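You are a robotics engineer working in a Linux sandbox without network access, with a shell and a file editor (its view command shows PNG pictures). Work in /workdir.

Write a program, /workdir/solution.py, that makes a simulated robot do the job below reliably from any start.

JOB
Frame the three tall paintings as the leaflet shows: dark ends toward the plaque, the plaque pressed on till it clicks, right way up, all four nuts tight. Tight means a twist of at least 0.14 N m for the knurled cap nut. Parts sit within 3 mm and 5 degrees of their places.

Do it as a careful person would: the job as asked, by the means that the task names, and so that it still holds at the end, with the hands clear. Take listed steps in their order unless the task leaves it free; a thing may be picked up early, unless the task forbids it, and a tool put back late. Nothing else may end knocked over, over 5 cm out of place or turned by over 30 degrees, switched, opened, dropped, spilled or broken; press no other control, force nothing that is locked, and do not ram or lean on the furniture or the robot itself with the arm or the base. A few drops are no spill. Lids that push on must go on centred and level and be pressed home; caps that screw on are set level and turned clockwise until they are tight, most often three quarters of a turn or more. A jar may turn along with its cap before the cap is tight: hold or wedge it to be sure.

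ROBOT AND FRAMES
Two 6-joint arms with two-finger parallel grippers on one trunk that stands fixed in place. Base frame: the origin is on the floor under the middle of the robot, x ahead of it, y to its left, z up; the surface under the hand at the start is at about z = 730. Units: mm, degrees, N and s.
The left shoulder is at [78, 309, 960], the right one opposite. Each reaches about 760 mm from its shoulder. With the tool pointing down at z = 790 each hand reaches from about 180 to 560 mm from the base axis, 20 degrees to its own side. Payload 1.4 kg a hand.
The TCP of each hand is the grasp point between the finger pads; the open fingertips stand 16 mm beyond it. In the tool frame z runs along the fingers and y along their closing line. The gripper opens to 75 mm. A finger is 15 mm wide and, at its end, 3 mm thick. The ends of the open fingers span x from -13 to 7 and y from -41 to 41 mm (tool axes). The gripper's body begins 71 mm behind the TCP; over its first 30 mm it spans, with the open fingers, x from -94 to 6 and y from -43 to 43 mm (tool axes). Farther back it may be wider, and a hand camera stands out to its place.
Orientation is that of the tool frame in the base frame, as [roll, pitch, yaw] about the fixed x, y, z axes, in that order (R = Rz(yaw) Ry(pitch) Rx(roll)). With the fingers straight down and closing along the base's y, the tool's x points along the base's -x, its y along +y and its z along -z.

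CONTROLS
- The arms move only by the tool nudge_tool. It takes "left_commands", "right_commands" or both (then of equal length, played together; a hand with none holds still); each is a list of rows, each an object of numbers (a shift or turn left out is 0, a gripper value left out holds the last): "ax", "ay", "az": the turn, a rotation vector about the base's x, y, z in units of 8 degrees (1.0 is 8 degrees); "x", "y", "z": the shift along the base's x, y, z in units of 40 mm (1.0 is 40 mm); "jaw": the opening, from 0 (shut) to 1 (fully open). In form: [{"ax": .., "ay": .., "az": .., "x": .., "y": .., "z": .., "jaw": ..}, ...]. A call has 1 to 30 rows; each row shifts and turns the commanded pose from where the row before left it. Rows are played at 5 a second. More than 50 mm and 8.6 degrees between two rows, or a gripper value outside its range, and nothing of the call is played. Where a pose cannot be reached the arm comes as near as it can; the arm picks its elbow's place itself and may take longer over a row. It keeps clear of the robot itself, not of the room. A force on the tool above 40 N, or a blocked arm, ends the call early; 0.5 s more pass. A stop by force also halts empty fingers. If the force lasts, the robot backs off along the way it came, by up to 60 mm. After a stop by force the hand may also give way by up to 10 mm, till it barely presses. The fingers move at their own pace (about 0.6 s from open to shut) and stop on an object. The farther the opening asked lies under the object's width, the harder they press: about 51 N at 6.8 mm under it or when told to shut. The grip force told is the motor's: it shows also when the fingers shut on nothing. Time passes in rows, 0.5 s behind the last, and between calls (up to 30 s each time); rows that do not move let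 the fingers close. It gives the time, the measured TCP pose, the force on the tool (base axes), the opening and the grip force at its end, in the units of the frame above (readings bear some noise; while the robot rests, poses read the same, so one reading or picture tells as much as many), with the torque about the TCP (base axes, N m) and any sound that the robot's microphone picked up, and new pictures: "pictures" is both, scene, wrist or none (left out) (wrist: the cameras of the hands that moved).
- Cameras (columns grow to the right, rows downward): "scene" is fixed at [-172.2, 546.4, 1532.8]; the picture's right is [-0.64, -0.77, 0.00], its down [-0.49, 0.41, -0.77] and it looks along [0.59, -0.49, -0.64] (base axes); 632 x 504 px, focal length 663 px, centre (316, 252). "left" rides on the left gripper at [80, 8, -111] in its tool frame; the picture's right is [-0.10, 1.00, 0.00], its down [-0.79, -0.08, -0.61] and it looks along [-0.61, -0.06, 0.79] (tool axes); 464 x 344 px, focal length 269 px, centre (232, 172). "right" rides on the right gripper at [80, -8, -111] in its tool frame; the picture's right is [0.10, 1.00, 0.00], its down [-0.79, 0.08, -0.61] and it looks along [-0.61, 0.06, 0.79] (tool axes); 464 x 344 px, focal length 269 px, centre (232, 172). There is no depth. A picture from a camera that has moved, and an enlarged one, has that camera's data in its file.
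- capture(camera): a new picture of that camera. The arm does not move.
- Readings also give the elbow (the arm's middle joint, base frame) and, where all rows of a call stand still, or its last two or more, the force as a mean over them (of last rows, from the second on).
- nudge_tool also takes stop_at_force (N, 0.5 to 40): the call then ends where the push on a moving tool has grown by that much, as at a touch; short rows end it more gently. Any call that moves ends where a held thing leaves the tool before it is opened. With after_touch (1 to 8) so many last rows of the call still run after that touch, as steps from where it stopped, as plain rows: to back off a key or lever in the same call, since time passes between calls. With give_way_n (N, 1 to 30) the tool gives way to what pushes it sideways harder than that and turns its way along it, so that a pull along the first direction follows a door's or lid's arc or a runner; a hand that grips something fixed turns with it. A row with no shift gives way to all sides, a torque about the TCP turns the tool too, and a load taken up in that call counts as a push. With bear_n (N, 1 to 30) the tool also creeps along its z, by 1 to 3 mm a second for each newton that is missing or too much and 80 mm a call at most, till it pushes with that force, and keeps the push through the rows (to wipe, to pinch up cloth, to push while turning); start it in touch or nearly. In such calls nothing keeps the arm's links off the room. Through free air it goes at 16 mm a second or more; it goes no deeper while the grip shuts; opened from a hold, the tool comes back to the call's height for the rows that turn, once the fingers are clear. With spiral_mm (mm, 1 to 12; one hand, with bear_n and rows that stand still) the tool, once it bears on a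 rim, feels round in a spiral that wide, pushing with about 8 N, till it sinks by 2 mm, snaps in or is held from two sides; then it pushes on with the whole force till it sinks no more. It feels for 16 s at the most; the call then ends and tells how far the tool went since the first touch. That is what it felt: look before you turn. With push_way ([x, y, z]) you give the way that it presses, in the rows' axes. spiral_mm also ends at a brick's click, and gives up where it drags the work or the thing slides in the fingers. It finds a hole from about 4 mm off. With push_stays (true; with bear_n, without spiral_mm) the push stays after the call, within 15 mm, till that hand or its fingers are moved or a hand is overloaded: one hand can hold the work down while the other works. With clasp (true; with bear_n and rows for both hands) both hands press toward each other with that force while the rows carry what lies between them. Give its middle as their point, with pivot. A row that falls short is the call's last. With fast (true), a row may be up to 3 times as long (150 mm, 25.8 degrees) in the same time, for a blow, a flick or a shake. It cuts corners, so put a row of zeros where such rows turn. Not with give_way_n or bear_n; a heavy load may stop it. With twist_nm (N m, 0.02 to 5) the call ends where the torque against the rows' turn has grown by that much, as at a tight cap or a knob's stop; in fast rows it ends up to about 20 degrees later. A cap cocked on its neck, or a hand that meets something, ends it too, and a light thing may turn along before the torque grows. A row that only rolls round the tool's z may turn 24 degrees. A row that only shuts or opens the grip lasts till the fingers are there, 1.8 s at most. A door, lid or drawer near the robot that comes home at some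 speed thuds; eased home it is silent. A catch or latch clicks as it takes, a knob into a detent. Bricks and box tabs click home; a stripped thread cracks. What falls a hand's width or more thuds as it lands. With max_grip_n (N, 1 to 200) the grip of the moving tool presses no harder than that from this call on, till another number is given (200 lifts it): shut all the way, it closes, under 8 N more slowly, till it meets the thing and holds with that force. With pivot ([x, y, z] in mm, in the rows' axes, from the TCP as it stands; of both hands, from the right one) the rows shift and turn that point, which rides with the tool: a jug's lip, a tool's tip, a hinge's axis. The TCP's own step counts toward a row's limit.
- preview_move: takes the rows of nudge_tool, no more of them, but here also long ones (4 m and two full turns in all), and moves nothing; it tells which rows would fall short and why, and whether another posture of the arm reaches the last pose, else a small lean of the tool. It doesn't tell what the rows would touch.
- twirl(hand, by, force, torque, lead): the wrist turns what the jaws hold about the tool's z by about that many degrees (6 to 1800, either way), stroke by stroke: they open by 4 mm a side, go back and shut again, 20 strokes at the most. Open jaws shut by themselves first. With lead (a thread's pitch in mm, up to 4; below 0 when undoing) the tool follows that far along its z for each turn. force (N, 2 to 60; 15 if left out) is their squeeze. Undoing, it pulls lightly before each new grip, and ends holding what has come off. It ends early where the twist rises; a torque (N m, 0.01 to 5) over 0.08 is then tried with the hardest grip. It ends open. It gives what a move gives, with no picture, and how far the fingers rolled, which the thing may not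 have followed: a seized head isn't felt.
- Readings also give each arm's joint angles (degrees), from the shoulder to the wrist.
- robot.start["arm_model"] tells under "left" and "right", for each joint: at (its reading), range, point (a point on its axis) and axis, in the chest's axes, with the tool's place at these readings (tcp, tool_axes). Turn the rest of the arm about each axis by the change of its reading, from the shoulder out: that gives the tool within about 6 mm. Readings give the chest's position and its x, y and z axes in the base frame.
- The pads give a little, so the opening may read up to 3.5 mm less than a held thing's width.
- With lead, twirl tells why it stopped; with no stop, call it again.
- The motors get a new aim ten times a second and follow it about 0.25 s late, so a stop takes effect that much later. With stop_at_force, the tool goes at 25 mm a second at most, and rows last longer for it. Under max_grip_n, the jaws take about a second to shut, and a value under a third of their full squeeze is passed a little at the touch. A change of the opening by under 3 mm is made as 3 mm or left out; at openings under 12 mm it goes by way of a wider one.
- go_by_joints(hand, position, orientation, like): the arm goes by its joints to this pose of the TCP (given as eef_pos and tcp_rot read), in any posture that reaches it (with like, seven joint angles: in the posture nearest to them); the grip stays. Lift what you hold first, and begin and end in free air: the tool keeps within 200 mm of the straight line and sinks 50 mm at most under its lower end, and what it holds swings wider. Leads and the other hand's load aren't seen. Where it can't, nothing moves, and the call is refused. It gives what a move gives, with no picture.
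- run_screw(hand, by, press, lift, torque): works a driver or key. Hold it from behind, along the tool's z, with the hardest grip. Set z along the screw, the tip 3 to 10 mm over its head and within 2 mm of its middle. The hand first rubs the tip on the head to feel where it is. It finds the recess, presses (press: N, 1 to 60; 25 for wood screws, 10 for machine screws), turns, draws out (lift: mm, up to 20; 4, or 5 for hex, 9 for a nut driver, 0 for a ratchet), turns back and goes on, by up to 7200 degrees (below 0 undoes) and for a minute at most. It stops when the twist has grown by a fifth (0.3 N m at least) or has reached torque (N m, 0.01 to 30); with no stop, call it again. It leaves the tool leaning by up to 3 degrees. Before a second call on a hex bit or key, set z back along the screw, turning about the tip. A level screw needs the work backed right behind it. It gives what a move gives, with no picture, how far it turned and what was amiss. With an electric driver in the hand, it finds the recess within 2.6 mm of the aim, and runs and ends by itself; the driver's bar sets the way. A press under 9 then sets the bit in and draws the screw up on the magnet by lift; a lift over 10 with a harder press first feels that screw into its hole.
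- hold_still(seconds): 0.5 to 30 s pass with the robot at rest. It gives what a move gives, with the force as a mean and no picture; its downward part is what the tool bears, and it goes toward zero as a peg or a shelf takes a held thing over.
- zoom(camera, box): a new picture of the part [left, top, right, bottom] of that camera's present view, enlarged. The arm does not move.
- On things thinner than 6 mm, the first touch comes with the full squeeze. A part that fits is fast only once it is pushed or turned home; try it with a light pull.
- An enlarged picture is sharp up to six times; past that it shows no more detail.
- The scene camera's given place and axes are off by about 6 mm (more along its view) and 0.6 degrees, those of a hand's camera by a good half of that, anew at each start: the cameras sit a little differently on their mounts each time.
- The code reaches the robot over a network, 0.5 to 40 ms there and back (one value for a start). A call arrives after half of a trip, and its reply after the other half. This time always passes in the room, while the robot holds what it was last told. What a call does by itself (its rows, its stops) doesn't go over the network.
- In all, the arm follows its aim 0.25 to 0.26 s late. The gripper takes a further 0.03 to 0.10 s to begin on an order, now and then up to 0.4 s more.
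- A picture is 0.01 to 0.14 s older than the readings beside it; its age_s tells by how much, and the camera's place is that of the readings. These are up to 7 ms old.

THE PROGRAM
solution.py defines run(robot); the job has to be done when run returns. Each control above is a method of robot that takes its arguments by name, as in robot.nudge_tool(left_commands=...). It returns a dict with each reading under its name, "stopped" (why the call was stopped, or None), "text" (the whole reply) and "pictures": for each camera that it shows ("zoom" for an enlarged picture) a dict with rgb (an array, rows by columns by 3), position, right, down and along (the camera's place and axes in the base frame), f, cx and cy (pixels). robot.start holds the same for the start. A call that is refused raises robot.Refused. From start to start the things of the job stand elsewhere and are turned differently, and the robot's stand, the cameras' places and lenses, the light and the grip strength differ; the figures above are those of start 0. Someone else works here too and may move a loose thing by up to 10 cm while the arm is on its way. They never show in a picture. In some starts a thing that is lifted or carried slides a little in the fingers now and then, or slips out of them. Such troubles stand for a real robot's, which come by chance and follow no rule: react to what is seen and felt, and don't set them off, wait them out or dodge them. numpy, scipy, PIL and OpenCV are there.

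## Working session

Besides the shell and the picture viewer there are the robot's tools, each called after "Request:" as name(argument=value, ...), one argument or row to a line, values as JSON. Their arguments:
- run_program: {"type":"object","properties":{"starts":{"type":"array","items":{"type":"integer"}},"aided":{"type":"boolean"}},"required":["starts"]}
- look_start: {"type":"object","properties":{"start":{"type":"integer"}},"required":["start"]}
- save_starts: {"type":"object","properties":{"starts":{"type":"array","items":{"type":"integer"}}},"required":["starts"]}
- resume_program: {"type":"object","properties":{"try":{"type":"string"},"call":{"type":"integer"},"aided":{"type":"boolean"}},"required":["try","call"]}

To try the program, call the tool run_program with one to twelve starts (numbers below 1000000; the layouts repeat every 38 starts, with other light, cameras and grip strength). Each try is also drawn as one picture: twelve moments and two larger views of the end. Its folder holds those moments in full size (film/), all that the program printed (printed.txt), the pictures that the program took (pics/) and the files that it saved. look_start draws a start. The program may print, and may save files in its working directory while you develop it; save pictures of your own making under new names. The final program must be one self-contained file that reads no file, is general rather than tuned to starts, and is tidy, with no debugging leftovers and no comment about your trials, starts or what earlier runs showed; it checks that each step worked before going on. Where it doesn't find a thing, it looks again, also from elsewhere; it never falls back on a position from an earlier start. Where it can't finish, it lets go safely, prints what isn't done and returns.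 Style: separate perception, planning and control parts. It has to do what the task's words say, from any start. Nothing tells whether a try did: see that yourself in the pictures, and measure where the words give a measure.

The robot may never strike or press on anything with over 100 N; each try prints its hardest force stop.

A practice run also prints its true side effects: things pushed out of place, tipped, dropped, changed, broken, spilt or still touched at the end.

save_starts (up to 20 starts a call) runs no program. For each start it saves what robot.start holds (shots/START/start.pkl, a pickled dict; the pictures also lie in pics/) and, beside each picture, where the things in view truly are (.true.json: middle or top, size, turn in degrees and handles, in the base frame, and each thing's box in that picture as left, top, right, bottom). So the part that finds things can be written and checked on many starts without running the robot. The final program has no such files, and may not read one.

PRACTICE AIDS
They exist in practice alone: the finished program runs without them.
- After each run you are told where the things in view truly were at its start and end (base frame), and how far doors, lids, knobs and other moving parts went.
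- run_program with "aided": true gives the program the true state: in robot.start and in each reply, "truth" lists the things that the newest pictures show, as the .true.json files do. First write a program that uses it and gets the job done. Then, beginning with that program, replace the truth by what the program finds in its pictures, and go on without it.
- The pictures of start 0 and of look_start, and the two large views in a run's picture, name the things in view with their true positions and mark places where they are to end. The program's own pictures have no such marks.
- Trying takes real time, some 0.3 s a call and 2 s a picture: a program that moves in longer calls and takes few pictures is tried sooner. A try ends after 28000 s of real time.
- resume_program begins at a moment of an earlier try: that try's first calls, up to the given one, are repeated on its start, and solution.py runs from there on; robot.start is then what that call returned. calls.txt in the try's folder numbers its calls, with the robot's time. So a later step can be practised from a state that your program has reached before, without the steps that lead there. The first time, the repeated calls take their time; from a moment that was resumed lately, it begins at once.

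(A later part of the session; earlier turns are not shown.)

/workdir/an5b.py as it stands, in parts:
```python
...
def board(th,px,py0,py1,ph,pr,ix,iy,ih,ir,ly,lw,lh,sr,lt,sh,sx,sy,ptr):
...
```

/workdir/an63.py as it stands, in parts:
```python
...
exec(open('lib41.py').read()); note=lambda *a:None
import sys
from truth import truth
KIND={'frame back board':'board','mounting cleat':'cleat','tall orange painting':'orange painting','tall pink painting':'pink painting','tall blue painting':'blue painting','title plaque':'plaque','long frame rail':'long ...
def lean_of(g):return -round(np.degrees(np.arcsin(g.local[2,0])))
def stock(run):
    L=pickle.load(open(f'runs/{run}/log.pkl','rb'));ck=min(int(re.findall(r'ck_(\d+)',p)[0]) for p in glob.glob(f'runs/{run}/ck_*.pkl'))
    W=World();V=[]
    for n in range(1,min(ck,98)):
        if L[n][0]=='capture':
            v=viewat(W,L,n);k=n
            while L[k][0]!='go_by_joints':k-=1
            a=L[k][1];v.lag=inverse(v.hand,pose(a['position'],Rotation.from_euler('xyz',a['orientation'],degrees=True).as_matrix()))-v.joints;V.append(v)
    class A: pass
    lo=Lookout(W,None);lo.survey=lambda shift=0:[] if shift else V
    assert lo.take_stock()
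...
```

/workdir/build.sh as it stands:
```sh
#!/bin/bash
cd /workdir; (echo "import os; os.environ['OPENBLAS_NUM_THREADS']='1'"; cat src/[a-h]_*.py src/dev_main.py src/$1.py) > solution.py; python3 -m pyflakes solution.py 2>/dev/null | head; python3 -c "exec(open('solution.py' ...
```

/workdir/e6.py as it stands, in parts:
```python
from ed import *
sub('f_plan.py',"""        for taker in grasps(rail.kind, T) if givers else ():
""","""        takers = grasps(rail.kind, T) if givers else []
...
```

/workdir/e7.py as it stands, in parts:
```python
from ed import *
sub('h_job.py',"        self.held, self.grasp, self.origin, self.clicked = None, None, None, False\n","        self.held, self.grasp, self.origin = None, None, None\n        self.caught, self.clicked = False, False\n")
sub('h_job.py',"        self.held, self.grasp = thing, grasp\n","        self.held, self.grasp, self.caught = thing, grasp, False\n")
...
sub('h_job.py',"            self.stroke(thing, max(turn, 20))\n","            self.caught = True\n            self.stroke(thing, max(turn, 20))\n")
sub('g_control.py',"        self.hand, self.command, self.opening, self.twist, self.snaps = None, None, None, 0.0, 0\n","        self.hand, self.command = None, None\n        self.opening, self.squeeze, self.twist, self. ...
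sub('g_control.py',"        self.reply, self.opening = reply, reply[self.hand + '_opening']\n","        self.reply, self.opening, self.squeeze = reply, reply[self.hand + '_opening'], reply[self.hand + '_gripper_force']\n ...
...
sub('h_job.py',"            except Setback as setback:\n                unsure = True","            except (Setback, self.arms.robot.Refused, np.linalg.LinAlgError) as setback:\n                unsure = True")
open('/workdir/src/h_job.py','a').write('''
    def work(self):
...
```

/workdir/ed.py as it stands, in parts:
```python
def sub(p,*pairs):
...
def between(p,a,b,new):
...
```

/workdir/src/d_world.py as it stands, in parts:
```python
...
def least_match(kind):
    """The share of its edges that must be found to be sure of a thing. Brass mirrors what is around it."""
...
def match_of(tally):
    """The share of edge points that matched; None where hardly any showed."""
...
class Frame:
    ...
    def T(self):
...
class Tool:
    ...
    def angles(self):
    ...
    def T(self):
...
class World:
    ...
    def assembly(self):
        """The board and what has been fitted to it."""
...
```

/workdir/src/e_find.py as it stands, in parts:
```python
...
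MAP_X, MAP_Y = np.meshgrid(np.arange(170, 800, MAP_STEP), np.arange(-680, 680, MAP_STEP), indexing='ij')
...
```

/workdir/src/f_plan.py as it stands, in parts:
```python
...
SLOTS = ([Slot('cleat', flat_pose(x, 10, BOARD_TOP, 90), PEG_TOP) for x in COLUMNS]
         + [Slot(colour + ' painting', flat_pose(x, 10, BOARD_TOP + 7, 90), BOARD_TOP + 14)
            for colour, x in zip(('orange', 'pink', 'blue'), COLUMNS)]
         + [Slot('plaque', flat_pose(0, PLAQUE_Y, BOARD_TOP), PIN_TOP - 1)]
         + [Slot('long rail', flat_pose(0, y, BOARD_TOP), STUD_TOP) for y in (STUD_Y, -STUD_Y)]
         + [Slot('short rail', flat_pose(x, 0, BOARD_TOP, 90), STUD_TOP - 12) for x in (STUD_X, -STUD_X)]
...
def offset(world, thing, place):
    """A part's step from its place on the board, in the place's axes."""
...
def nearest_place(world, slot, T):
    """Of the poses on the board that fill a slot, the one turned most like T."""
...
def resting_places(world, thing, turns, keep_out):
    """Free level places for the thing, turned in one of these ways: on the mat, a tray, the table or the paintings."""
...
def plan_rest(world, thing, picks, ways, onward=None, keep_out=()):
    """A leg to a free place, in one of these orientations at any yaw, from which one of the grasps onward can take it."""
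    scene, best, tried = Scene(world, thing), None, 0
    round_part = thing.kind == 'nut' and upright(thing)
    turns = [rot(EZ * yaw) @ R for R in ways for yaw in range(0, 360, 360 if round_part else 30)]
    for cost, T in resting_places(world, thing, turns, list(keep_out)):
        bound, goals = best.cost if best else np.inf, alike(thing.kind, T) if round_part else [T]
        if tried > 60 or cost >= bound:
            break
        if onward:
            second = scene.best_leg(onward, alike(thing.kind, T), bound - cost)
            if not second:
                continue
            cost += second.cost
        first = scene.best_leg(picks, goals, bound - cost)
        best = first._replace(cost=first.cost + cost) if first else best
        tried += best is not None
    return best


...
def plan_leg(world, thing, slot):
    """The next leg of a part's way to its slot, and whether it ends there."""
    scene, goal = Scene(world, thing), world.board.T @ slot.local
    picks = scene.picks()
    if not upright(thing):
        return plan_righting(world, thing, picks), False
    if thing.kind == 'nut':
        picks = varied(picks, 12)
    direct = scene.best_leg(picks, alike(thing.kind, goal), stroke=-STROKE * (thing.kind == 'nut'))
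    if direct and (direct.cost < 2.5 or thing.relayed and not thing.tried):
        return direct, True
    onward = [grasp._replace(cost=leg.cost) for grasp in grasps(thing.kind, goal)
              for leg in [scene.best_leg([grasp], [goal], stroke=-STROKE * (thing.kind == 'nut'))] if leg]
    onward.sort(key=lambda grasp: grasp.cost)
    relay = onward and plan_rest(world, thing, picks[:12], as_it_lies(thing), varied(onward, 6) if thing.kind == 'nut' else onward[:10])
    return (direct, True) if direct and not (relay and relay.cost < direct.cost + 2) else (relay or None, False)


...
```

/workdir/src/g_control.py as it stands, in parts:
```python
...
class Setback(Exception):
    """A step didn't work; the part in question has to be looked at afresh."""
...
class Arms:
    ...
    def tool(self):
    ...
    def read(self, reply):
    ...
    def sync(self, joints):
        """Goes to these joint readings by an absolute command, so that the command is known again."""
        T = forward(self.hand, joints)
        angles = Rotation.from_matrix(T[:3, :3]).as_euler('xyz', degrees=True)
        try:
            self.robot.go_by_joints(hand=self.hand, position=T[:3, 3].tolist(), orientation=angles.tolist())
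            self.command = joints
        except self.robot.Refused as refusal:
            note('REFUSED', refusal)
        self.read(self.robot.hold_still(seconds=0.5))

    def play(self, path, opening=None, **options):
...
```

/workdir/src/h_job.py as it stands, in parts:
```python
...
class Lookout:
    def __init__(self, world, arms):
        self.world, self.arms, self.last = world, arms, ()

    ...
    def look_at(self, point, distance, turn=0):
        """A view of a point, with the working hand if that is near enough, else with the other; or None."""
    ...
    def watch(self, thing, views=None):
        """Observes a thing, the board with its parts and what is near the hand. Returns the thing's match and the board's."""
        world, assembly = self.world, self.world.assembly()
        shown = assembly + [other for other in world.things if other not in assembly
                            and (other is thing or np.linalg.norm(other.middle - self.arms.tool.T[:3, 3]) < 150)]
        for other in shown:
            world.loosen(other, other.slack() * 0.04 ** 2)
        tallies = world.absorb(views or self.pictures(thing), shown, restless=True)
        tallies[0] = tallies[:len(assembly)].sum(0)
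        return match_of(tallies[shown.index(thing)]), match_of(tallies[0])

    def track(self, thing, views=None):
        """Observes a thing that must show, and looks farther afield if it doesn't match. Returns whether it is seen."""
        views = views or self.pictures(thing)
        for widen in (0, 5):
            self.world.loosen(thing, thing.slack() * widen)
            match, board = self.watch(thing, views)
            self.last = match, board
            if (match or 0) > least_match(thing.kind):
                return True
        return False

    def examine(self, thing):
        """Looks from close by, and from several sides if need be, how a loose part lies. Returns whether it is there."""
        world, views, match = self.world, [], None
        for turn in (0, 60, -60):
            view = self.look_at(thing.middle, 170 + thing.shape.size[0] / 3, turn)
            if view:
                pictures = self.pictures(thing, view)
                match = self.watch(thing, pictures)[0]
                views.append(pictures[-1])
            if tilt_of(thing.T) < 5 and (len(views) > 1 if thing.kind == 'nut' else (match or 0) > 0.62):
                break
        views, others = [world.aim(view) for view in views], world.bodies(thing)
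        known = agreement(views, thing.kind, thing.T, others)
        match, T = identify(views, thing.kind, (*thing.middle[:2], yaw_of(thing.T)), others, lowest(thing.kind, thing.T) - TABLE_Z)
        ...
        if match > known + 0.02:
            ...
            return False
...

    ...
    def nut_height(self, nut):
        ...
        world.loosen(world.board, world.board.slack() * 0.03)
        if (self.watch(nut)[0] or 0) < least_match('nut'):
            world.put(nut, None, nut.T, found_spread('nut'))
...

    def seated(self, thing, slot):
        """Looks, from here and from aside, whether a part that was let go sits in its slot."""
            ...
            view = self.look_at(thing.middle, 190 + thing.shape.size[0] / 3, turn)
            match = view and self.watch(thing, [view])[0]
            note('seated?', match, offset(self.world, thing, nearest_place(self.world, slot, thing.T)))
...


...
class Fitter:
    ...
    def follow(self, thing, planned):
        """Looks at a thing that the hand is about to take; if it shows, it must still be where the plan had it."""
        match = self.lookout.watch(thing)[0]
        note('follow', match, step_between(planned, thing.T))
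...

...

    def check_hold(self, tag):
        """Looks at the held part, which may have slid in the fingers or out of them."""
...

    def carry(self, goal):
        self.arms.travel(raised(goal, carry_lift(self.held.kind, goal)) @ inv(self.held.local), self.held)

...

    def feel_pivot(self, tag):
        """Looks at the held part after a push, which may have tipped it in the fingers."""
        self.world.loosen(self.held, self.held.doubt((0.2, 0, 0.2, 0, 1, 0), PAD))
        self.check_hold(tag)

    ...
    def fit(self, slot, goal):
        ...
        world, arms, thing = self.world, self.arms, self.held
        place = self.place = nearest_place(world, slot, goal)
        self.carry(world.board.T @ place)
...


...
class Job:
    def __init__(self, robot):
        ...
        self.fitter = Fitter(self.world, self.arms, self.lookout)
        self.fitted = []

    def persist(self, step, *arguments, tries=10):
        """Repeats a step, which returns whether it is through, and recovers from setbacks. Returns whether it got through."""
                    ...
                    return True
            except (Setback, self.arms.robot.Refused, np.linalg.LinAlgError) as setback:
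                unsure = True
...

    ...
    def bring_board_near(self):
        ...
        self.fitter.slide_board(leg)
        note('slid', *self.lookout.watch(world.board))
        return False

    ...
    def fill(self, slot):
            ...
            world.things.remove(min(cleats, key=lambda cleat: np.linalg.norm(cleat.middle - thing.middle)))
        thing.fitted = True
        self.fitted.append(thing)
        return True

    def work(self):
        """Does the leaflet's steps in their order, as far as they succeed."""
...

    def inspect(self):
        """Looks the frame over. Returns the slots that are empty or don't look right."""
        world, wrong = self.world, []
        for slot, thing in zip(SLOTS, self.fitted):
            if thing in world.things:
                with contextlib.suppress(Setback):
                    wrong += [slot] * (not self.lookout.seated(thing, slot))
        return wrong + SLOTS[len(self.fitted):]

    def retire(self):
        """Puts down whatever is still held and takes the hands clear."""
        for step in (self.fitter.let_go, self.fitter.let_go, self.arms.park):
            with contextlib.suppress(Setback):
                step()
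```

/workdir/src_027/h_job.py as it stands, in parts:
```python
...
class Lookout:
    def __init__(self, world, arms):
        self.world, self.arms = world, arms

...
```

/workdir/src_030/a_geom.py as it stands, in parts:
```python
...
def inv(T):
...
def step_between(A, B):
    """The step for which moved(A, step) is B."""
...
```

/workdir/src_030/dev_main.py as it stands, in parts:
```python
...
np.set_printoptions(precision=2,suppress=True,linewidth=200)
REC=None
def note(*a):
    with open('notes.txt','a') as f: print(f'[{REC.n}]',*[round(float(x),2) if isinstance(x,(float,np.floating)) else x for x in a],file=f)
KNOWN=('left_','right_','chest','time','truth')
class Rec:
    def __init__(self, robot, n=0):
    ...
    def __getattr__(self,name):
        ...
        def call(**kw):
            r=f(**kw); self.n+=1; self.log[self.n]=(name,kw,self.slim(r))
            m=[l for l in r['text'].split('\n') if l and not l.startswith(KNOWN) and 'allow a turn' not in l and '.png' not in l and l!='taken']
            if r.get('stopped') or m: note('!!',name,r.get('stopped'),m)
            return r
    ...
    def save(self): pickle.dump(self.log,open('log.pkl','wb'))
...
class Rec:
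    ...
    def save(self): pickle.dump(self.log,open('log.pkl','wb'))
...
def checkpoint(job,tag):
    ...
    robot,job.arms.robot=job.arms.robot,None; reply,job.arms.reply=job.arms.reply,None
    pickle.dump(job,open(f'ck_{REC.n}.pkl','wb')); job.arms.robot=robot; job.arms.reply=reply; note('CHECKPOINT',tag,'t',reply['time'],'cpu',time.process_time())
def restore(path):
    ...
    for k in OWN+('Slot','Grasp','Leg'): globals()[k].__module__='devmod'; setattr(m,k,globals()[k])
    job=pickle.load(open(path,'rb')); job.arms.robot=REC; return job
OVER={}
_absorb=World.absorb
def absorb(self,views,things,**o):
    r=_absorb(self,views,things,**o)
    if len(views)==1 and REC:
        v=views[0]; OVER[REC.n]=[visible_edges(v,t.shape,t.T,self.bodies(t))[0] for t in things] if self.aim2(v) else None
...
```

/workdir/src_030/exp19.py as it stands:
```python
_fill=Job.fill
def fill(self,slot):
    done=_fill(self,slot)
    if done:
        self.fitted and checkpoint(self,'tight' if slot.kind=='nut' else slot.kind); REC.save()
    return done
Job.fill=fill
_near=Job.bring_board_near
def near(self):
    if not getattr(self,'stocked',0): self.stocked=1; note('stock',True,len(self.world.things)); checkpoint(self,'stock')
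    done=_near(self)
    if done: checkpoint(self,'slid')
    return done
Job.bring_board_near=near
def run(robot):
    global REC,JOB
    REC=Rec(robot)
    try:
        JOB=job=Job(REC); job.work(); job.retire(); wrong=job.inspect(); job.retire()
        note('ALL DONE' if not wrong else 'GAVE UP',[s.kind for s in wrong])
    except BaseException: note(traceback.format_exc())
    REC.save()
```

```bash
cat /tmp/o1 /tmp/o2
```

```text
030_start0 TILT nut 33 90; B [ 429. -138.] -> [ 385. -150.] -98 ('r', 0) | cl:r0 cl:r0 cl:r0 or:r8 pi:r8 bl:r8 pl:r0>r0 lo:l0>r8 lo:l0 sh:r16 sh:l0 nu:r24 Sr0/190 nu:l0 Sl0/190 nu:r16 Sr8/190 nu:FAIL [286. 125. 741.] Sr0/190 t 214
030_start2 CLEAR short rail (array([506., 280.]), np.float64(1.5)) B [570.  35.] -> [428.  34.] 90 ('l', 16) | cl:r0 cl:r8 cl:r16 or:r16>r0 pi:r16>r8 bl:r16>r16 pl:r16 lo:l0 lo:l8 sh:l0 sh:l8 nu:l0 Sl0/190 nu:l0>l32 Sr8/190 nu:l0 Sl0/190 nu:l24 Sl8/190 t 35
030_start5 B [545. -50.] -> [438. -46.] -90 ('r', 8) | cl:r8 cl:r8 cl:r0 or:r16 pi:r16 bl:r16 pl:r0 lo:r24 lo:l0 sh:l8>r0 sh:l8 nu:l16>r16 Sr8/190 nu:l8 Sl0/190 nu:l32>l16 Sl16/170 nu:l16 Sr0/190 t 38
030_start9 B [ 480. -113.] -> [ 389. -129.] 180 ('r', 0) | cl:r0 cl:r0 cl:r0 or:r8>r0 pi:r8>r0 bl:r8>r0 pl:r0 lo:l8>r8 lo:l0Hr0 sh:l0 sh:l0>r8 nu:r0 Sr0/190 nu:l24 Sr8/190 nu:l16>r8 Sr8/190 nu:l0 Sr0/190 t 37
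030_start14 CLEAR short rail (array([374., 247.]), np.float64(6.9)) B [552. -41.] -> [435. -39.] -87 ('r', 16) | cl:r8 cl:r8 cl:r0 or:r16 pi:r16 bl:r16 pl:r0 lo:l16 lo:l0 sh:l8>r0 sh:l0Hr8 nu:l0>r16 Sr8/190 nu:l0 Sl8/190 nu:l16 Sl8/190 nu:l16 Sr8/190 t 35
030_start17 TILT nut 13 0; B [569.  36.] -> [423.  33.] -90 ('l', 16) | cl:r16 cl:r8 cl:r0 or:r16 pi:r16 bl:r16 pl:r8 lo:l8 lo:l0 sh:l8 sh:l0 nu:l0>l32 Sr8/190 nu:l0 Sl0/190 nu:l8 Sl0/190 nu:FAIL [619. 239. 742.] Sl0/190 t 209
027_start1 B [409.  29.] -> [385.  26.] 0 ('r', 0) | cl:r0 cl:r8 cl:r16 or:r0 pi:r8 bl:r16 pl:r8 lo:l0 lo:l0 sh:l8 sh:l0 nu:l8 Sl0/190 nu:l-27>l0 Sl0/190 nu:l0 Sl0/190 nu:l24 Sr8/190 t 38
027_start9 B [ 485. -111.] -> [ 394. -127.] 180 ('r', 8) | cl:r0 cl:r0 cl:r0 or:r8>r0 pi:r8>r0 bl:r8>r0 pl:r0 lo:l8>r8 lo:l0Hr0 sh:l0 sh:l0>r8 nu:r0 Sr0/190 nu:l24 Sr8/190 nu:l16>r8 Sr8/190 nu:l0 Sr0/190 t 47
027_start14 CLEAR short rail (array([374., 247.]), np.float64(7.0)) B [550. -40.] -> [435. -39.] -87 ('r', 16) | cl:r8 cl:r8 cl:r0 or:r16 pi:r16 bl:r16 pl:r0 lo:l16 lo:l0 sh:l8>r0 sh:l0Hr8 nu:l0>r16 Sr8/190 nu:l0 Sl8/190 nu:l16 Sl8/190 nu:l16 Sr8/190 t 44
027_start34 B [572. -70.] -> [437. -68.] -86 ('r', 16) | cl:r8 cl:r0 cl:r0 or:r16 pi:r24 bl:r16 pl:r0 lo:l24 lo:l0Hr0 sh:l0>r16 sh:l8 nu:l16>r24 Sr8/190 nu:l0 Sl0/190 nu:l16 Sl16/190 nu:l24 Sr0/190 t 40
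028_start10 B [480.  -1.] -> [385.  -2.] -90 ('l', 8) | cl:r8 cl:r0 cl:r0 or:r8 pi:r0 bl:r0 pl:r8 lo:l8 lo:l0Hr0 sh:l8 sh:l0 nu:l0>r8 Sr8/190 nu:l8 Sl8/190 nu:l0 Sl0/190 nu:l0 Sl0/190 t 40
028_start18 B [504.  14.] -> [440.  14.] 0 ('l', 8) | cl:r0 cl:r8 cl:r24 or:r16 pi:r16 bl:r24 pl:r0 lo:l0 lo:l8 sh:l0>l32 sh:l0 nu:l16 Sl24/150 nu:l8 Sl0/190 nu:l-66>l0 Sl0/190 nu:l24>r16 Sr16/140 t 36
028_start29 TILT nut 19 90; B [393.   7.] -> [385.   3.] -180 ('l', 0) | cl:r8 cl:r0 cl:r0 or:r0>r8 pi:r0>r0 bl:r8>r0 pl:r8 lo:l8 lo:l0 sh:l0 sh:l8 nu:l0 Sr0/190 nu:l8 Sl0/190 nu:l0>r8 Sr8/190 nu:FAIL [280. 249. 740.] Sr0/190 t 328
028_start35 Traceback (most recent call last):
  File "/workdir/an63.py", line 54, in <module>
    else: W=stock(run);pickle.dump(W,open(f,'wb'))
            ~~~~~^^^^^
  File "/workdir/an63.py", line 8, in stock
    L=pickle.load(open(f'runs/{run}/log.pkl','rb'));ck=min(int(re.findall(r'ck_(\d+)',p)[0]) for p in glob.glob(f'runs/{run}/ck_*.pkl'))
                  ~~~~^^^^^^^^^^^^^^^^^^^^^^^^^^^^
FileNotFoundError: [Errno 2] No such file or directory: 'runs/028_start35/log.pkl'
```

```bash
cd /workdir; python3 - <<'E'
from ed import *
import re
sub('f_plan.py',"relay.cost < direct.cost + 2","relay.cost < direct.cost + 1",
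"for cost, T in resting_places(world, thing, turns, list(keep_out)):","for cost, T in resting_places(world, thing, turns, list(keep_out))[:6000]:")
s=open('src/h_job.py').read()
s=re.sub(r"check_hold\('\w+'\)","check_hold()",s);s=re.sub(r"feel_pivot\('\w+'\)","feel_pivot()",s)
open('src/h_job.py','w').write(s)
between('h_job.py',"    def check_hold(self, tag)","    def carry(",'''    def check_hold(self):
        """Looks at the held part, which may have slid in the fingers or out of them."""
        thing = self.held
        if self.arms.opening < self.grasp.width - 6:
            raise Setback(f'the {thing.kind} slipped out of the fingers')
        if not self.lookout.track(thing):
            raise Setback(f"the {thing.kind} doesn't sit well in the fingers")

''')
sub('h_job.py',"def feel_pivot(self, tag)","def feel_pivot(self)","self.check_hold(tag)","self.check_hold()",
"place = self.place = nearest","place = nearest",
"self.world, self.arms, self.last = world, arms, ()","self.world, self.arms = world, arms",
'''            match, board = self.watch(thing, views)
            self.last = match, board
            if (match or 0) > least_match(thing.kind):
''','''            if (self.watch(thing, views) or 0) > least_match(thing.kind):
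''',
'''Returns the thing's match and the board's."""''','''Returns the thing's match."""''',
"return match_of(tallies[shown.index(thing)]), match_of(tallies[0])","return match_of(tallies[shown.index(thing)])",
"self.watch(thing, pictures)[0]","self.watch(thing, pictures)","self.watch(nut)[0]","self.watch(nut)","self.watch(thing, [view])[0]","self.watch(thing, [view])",
"self.lookout.watch(thing)[0]","self.lookout.watch(thing)",
"        note('slid', *self.lookout.watch(world.board))\n","        self.lookout.watch(world.board)\n",
"except (Setback, self.arms.robot.Refused, np.linalg.LinAlgError) as setback:","except self.mishaps as setback:",
'''        self.fitted = []
''','''        self.mishaps = Setback, robot.Refused, ValueError, IndexError
        self.filled = 0
''',
'''        thing.fitted = True
        self.fitted.append(thing)
''','''        thing.fitted = True
        self.filled += 1
''',
'''    def seated(self''','''    def doubtful(self):
        """Looks the frame over from three sides. Returns the fitted parts that don't show where they should."""
        parts = self.world.assembly()
        views = [self.look_at(self.world.board.middle, 270, turn) for turn in (0, 55, -55)]
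        tallies = self.world.absorb([view for view in views if view], parts, restless=True)
        note('final', [match_of(tally) for tally in tallies])
        return [part for part, tally in zip(parts, tallies) if tally[1] > 60 and match_of(tally) < 0.25]

    def seated(self''')
between('h_job.py',"    def inspect(self)",None,'''    def inspect(self):
        """Returns what isn't done, or doesn't look so."""
        faults = [f"a {slot.kind} isn't fitted" for slot in SLOTS[self.filled:]]
        if self.filled:
            with contextlib.suppress(*self.mishaps):
                faults += [f"a {part.kind} isn't seen in its place" for part in self.lookout.doubtful()]
        return faults

    def retire(self):
        """Puts down whatever is still held and takes the hands clear."""
        for step in (self.fitter.let_go, self.fitter.let_go, self.arms.park):
            with contextlib.suppress(*self.mishaps):
                step()


def run(robot):
    job = Job(robot)
    job.work()
    job.retire()
    faults = job.inspect()
    job.retire()
    print('Not done: ' + '; '.join(faults) if faults else 'The triptych is framed.')
''')
sub('g_control.py','''        try:
            self.robot.go_by_joints(hand=self.hand, position=T[:3, 3].tolist(), orientation=angles.tolist())
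            self.command = joints
        except self.robot.Refused as refusal:
            note('REFUSED', refusal)
''','''        with contextlib.suppress(self.robot.Refused):
            self.robot.go_by_joints(hand=self.hand, position=T[:3, 3].tolist(), orientation=angles.tolist())
            self.command = joints
''')
s=open('src/dev_main.py').read()
s=s[:s.index('KNOWN=')]+"KNOWN=('left_','right_','chest','time','truth')\n"+s[s.index("OWN=('left_'")+len("OWN=('left_','right_','chest','time','truth')\n"):]
s=s.replace("""            r=f(**kw); self.n+=1;""","""            try: r=f(**kw)
            except self.Refused as e: note('!! REFUSED',name,e); raise
            if r.get('time',0)>CAP: raise SystemExit('time cap')
            self.n+=1;""").replace("if r.get('stopped') or m:","if name!='zoom' and (r.get('stopped') or m):").replace("REC=None\n","REC=None; CAP=4300\n")
s=s.replace("job.arms.robot=REC; return job","""job.arms.robot=REC
    for t in job.world.things:
        for k,v in (('tried',[]),('relayed',False),('fitted',t in getattr(job,'fitted',[]))): vars(t).setdefault(k,v)
    vars(job.world).setdefault('bare',np.zeros(MAP_X.shape,bool)); vars(job).setdefault('filled',len(getattr(job,'fitted',[])))
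    job.mishaps=(Setback,REC.Refused,ValueError,IndexError) if REC else (Setback,)
    return job""").replace("    pickle.dump(job,open(f'ck_{REC.n}.pkl','wb'));","    mis,job.mishaps=job.mishaps,None\n    pickle.dump(job,open(f'ck_{REC.n}.pkl','wb')); job.mishaps=mis;")
s+='''
import sys
_watch,_hold,_fit=Lookout.watch,Fitter.check_hold,Fitter.fit
LAST=[None,None]
def watch(self,*a,**k): LAST[0]=r=_watch(self,*a,**k); return r
def check_hold(self):
    f=sys._getframe(1); tag=f.f_code.co_name
    if tag=='feel_pivot': tag={'land':'landed','went_on':'shaken','lower':'sink'}[f.f_back.f_code.co_name]
    tag={'land':'align','pick':'lifted','fit':'over'}.get(tag,tag); thing=self.held
    try: _hold(self)
    finally: note(tag,LAST[0],offset(self.world,thing,LAST[1]) if tag not in('lifted','hand_over') else '',step_between(inv(self.grasp.local),thing.local)[[0,2,4,5]])
def fit(self,slot,goal): LAST[1]=nearest_place(self.world,slot,goal); return _fit(self,slot,goal)
Lookout.watch,Fitter.check_hold,Fitter.fit=watch,check_hold,fit
'''
open('src/dev_main.py','w').write(s)
open('src/exp20.py','w').write('''_fill=Job.fill
def fill(self,slot):
    try: done=_fill(self,slot)
    except (ValueError,IndexError): note(traceback.format_exc()); raise
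    if done: checkpoint(self,'tight' if slot.kind=='nut' else slot.kind); REC.save()
    return done
Job.fill=fill
_near=Job.bring_board_near
def near(self):
    if not getattr(self,'stocked',0): self.stocked=1; note('stock',True,len(self.world.things)); checkpoint(self,'stock')
    done=_near(self)
    if done: checkpoint(self,'slid')
    return done
Job.bring_board_near=near
def run(robot):
    global REC,JOB,CAP
    try:
        if robot.start['time']>100:
            REC=Rec(robot,1595); JOB=job=restore('/workdir/runs/030_start17/ck_1563.pkl'); CAP=robot.start['time']+900
            job.arms.command=job.arms.tool.joints; job.arms.read(robot.start); job.arms.sync(job.arms.tool.joints); job.retire()
            job.persist(job.fill,SLOTS[job.filled],tries=12)
        else:
            REC=Rec(robot); JOB=job=Job(REC); job.work()
        job.retire(); wrong=job.inspect(); job.retire()
        note('ALL DONE' if not wrong else 'GAVE UP',wrong)
    except BaseException: note(traceback.format_exc())
    REC.save()
''')
open('final.sh','w').write('''#!/bin/bash
# the final file: the sources without the dev notes
cd /workdir; cat src/[a-h]_*.py | grep -v '^ *note(' > ${1:-solution.py}; python3 -m pyflakes ${1:-solution.py}; python3 -c "exec(open('${1:-solution.py}').read())"; grep -n 'note' ${1:-solution.py}; wc ${1:-solution.py}
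''')
E
chmod +x final.sh; ./final.sh /tmp/final.py; ./build.sh exp20; head -30 src/a_geom.py; cat sm.py; OLD=1 python3 an63.py 030_start2 028_start18
```

```text
  2367  14428 116675 /tmp/final.py
import contextlib
import copy
import functools
import itertools
from collections import Counter
from typing import NamedTuple

import cv2
import numpy as np
from scipy.linalg import block_diag
from scipy.spatial.distance import cdist
from scipy.spatial.transform import Rotation

# ======================================================================
# Geometry helpers. Poses are 4x4 matrices; lengths in mm, angles in degrees.
# ======================================================================

EX, EY, EZ = np.eye(3)


def unit(v):
    return np.asarray(v, float) / np.linalg.norm(v)


def grid(*axes):
    return np.array(list(itertools.product(*axes)), float)


def wrap(angle, period=360.0):
    return (angle + period / 2) % period - period / 2
# summary of a run's notes
import sys,glob,re
for d in sorted(glob.glob(f'/workdir/runs/{sys.argv[1]}_start*'),key=lambda d:int(d.split('start')[1])):
    try:L=open(d+'/notes.txt').read().split('\n')
    except: print(d,'no notes');continue
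    out=[];k=0
    for l in L:
        m=re.match(r'\[(\d+)\] (.*)',l)
        if not m:
            if re.match(r'\w*(Error|Exception)',l):out.append('\n   CRASH '+l)
            continue
        n,t=m.groups()
        if t.startswith('====='):
            w=t.split();out.append(' '+w[1][:2]+('' if 'True' in t else '>'))
        elif t=='RETRY':out.append('r')
        elif t.startswith('stroke '):k+=1
        elif t.startswith('CHECKPOINT tight'):out.append(str(k));k=0
        elif t.startswith('CHECKPOINT stock'):out.append('')
        elif t.startswith('stock') and t!='stock True 16':out.append(t)
        elif t.startswith('SETBACK'):out.append(f'[{n}:'+t[8:].replace('the ','')+']')
        elif t.startswith(('GAVE','ALL DONE','REFUSED','board lost','found')):out.append(f' <{n}:{t[:40]}>')
        elif t.startswith('!!') and 'zoom' not in t and 'snap' not in t:out.append(f' <{n}:{t[3:70]}>')
    print(d.split('start')[1]+':',''.join(out))
030_start2 CLEAR short rail (array([506., 280.]), np.float64(1.5)) B [570.  35.] -> [428.  34.] 90 ('l', 16) | cl:r0 cl:r8 cl:r16 or:r16>r0 pi:r16>r8 bl:r16>r16 pl:r16 lo:l0 lo:l8 sh:l0 sh:l8 nu:l0 Sl0/190 nu:l32 Sr8/190 nu:l0 Sl0/190 nu:l24 Sl8/190 t 13
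028_start18 B [504.  14.] -> [440.  14.] 0 ('l', 8) | cl:r0 cl:r8 cl:r24 or:r16 pi:r16 bl:r24 pl:r0 lo:l0 lo:l8 sh:l0>l32 sh:l0 nu:l16 Sl24/150 nu:l8 Sl0/190 nu:l-66>l0 Sl0/190 nu:l24>r16 Sr16/140 t 12
python3.13: No module named pyflakes
```

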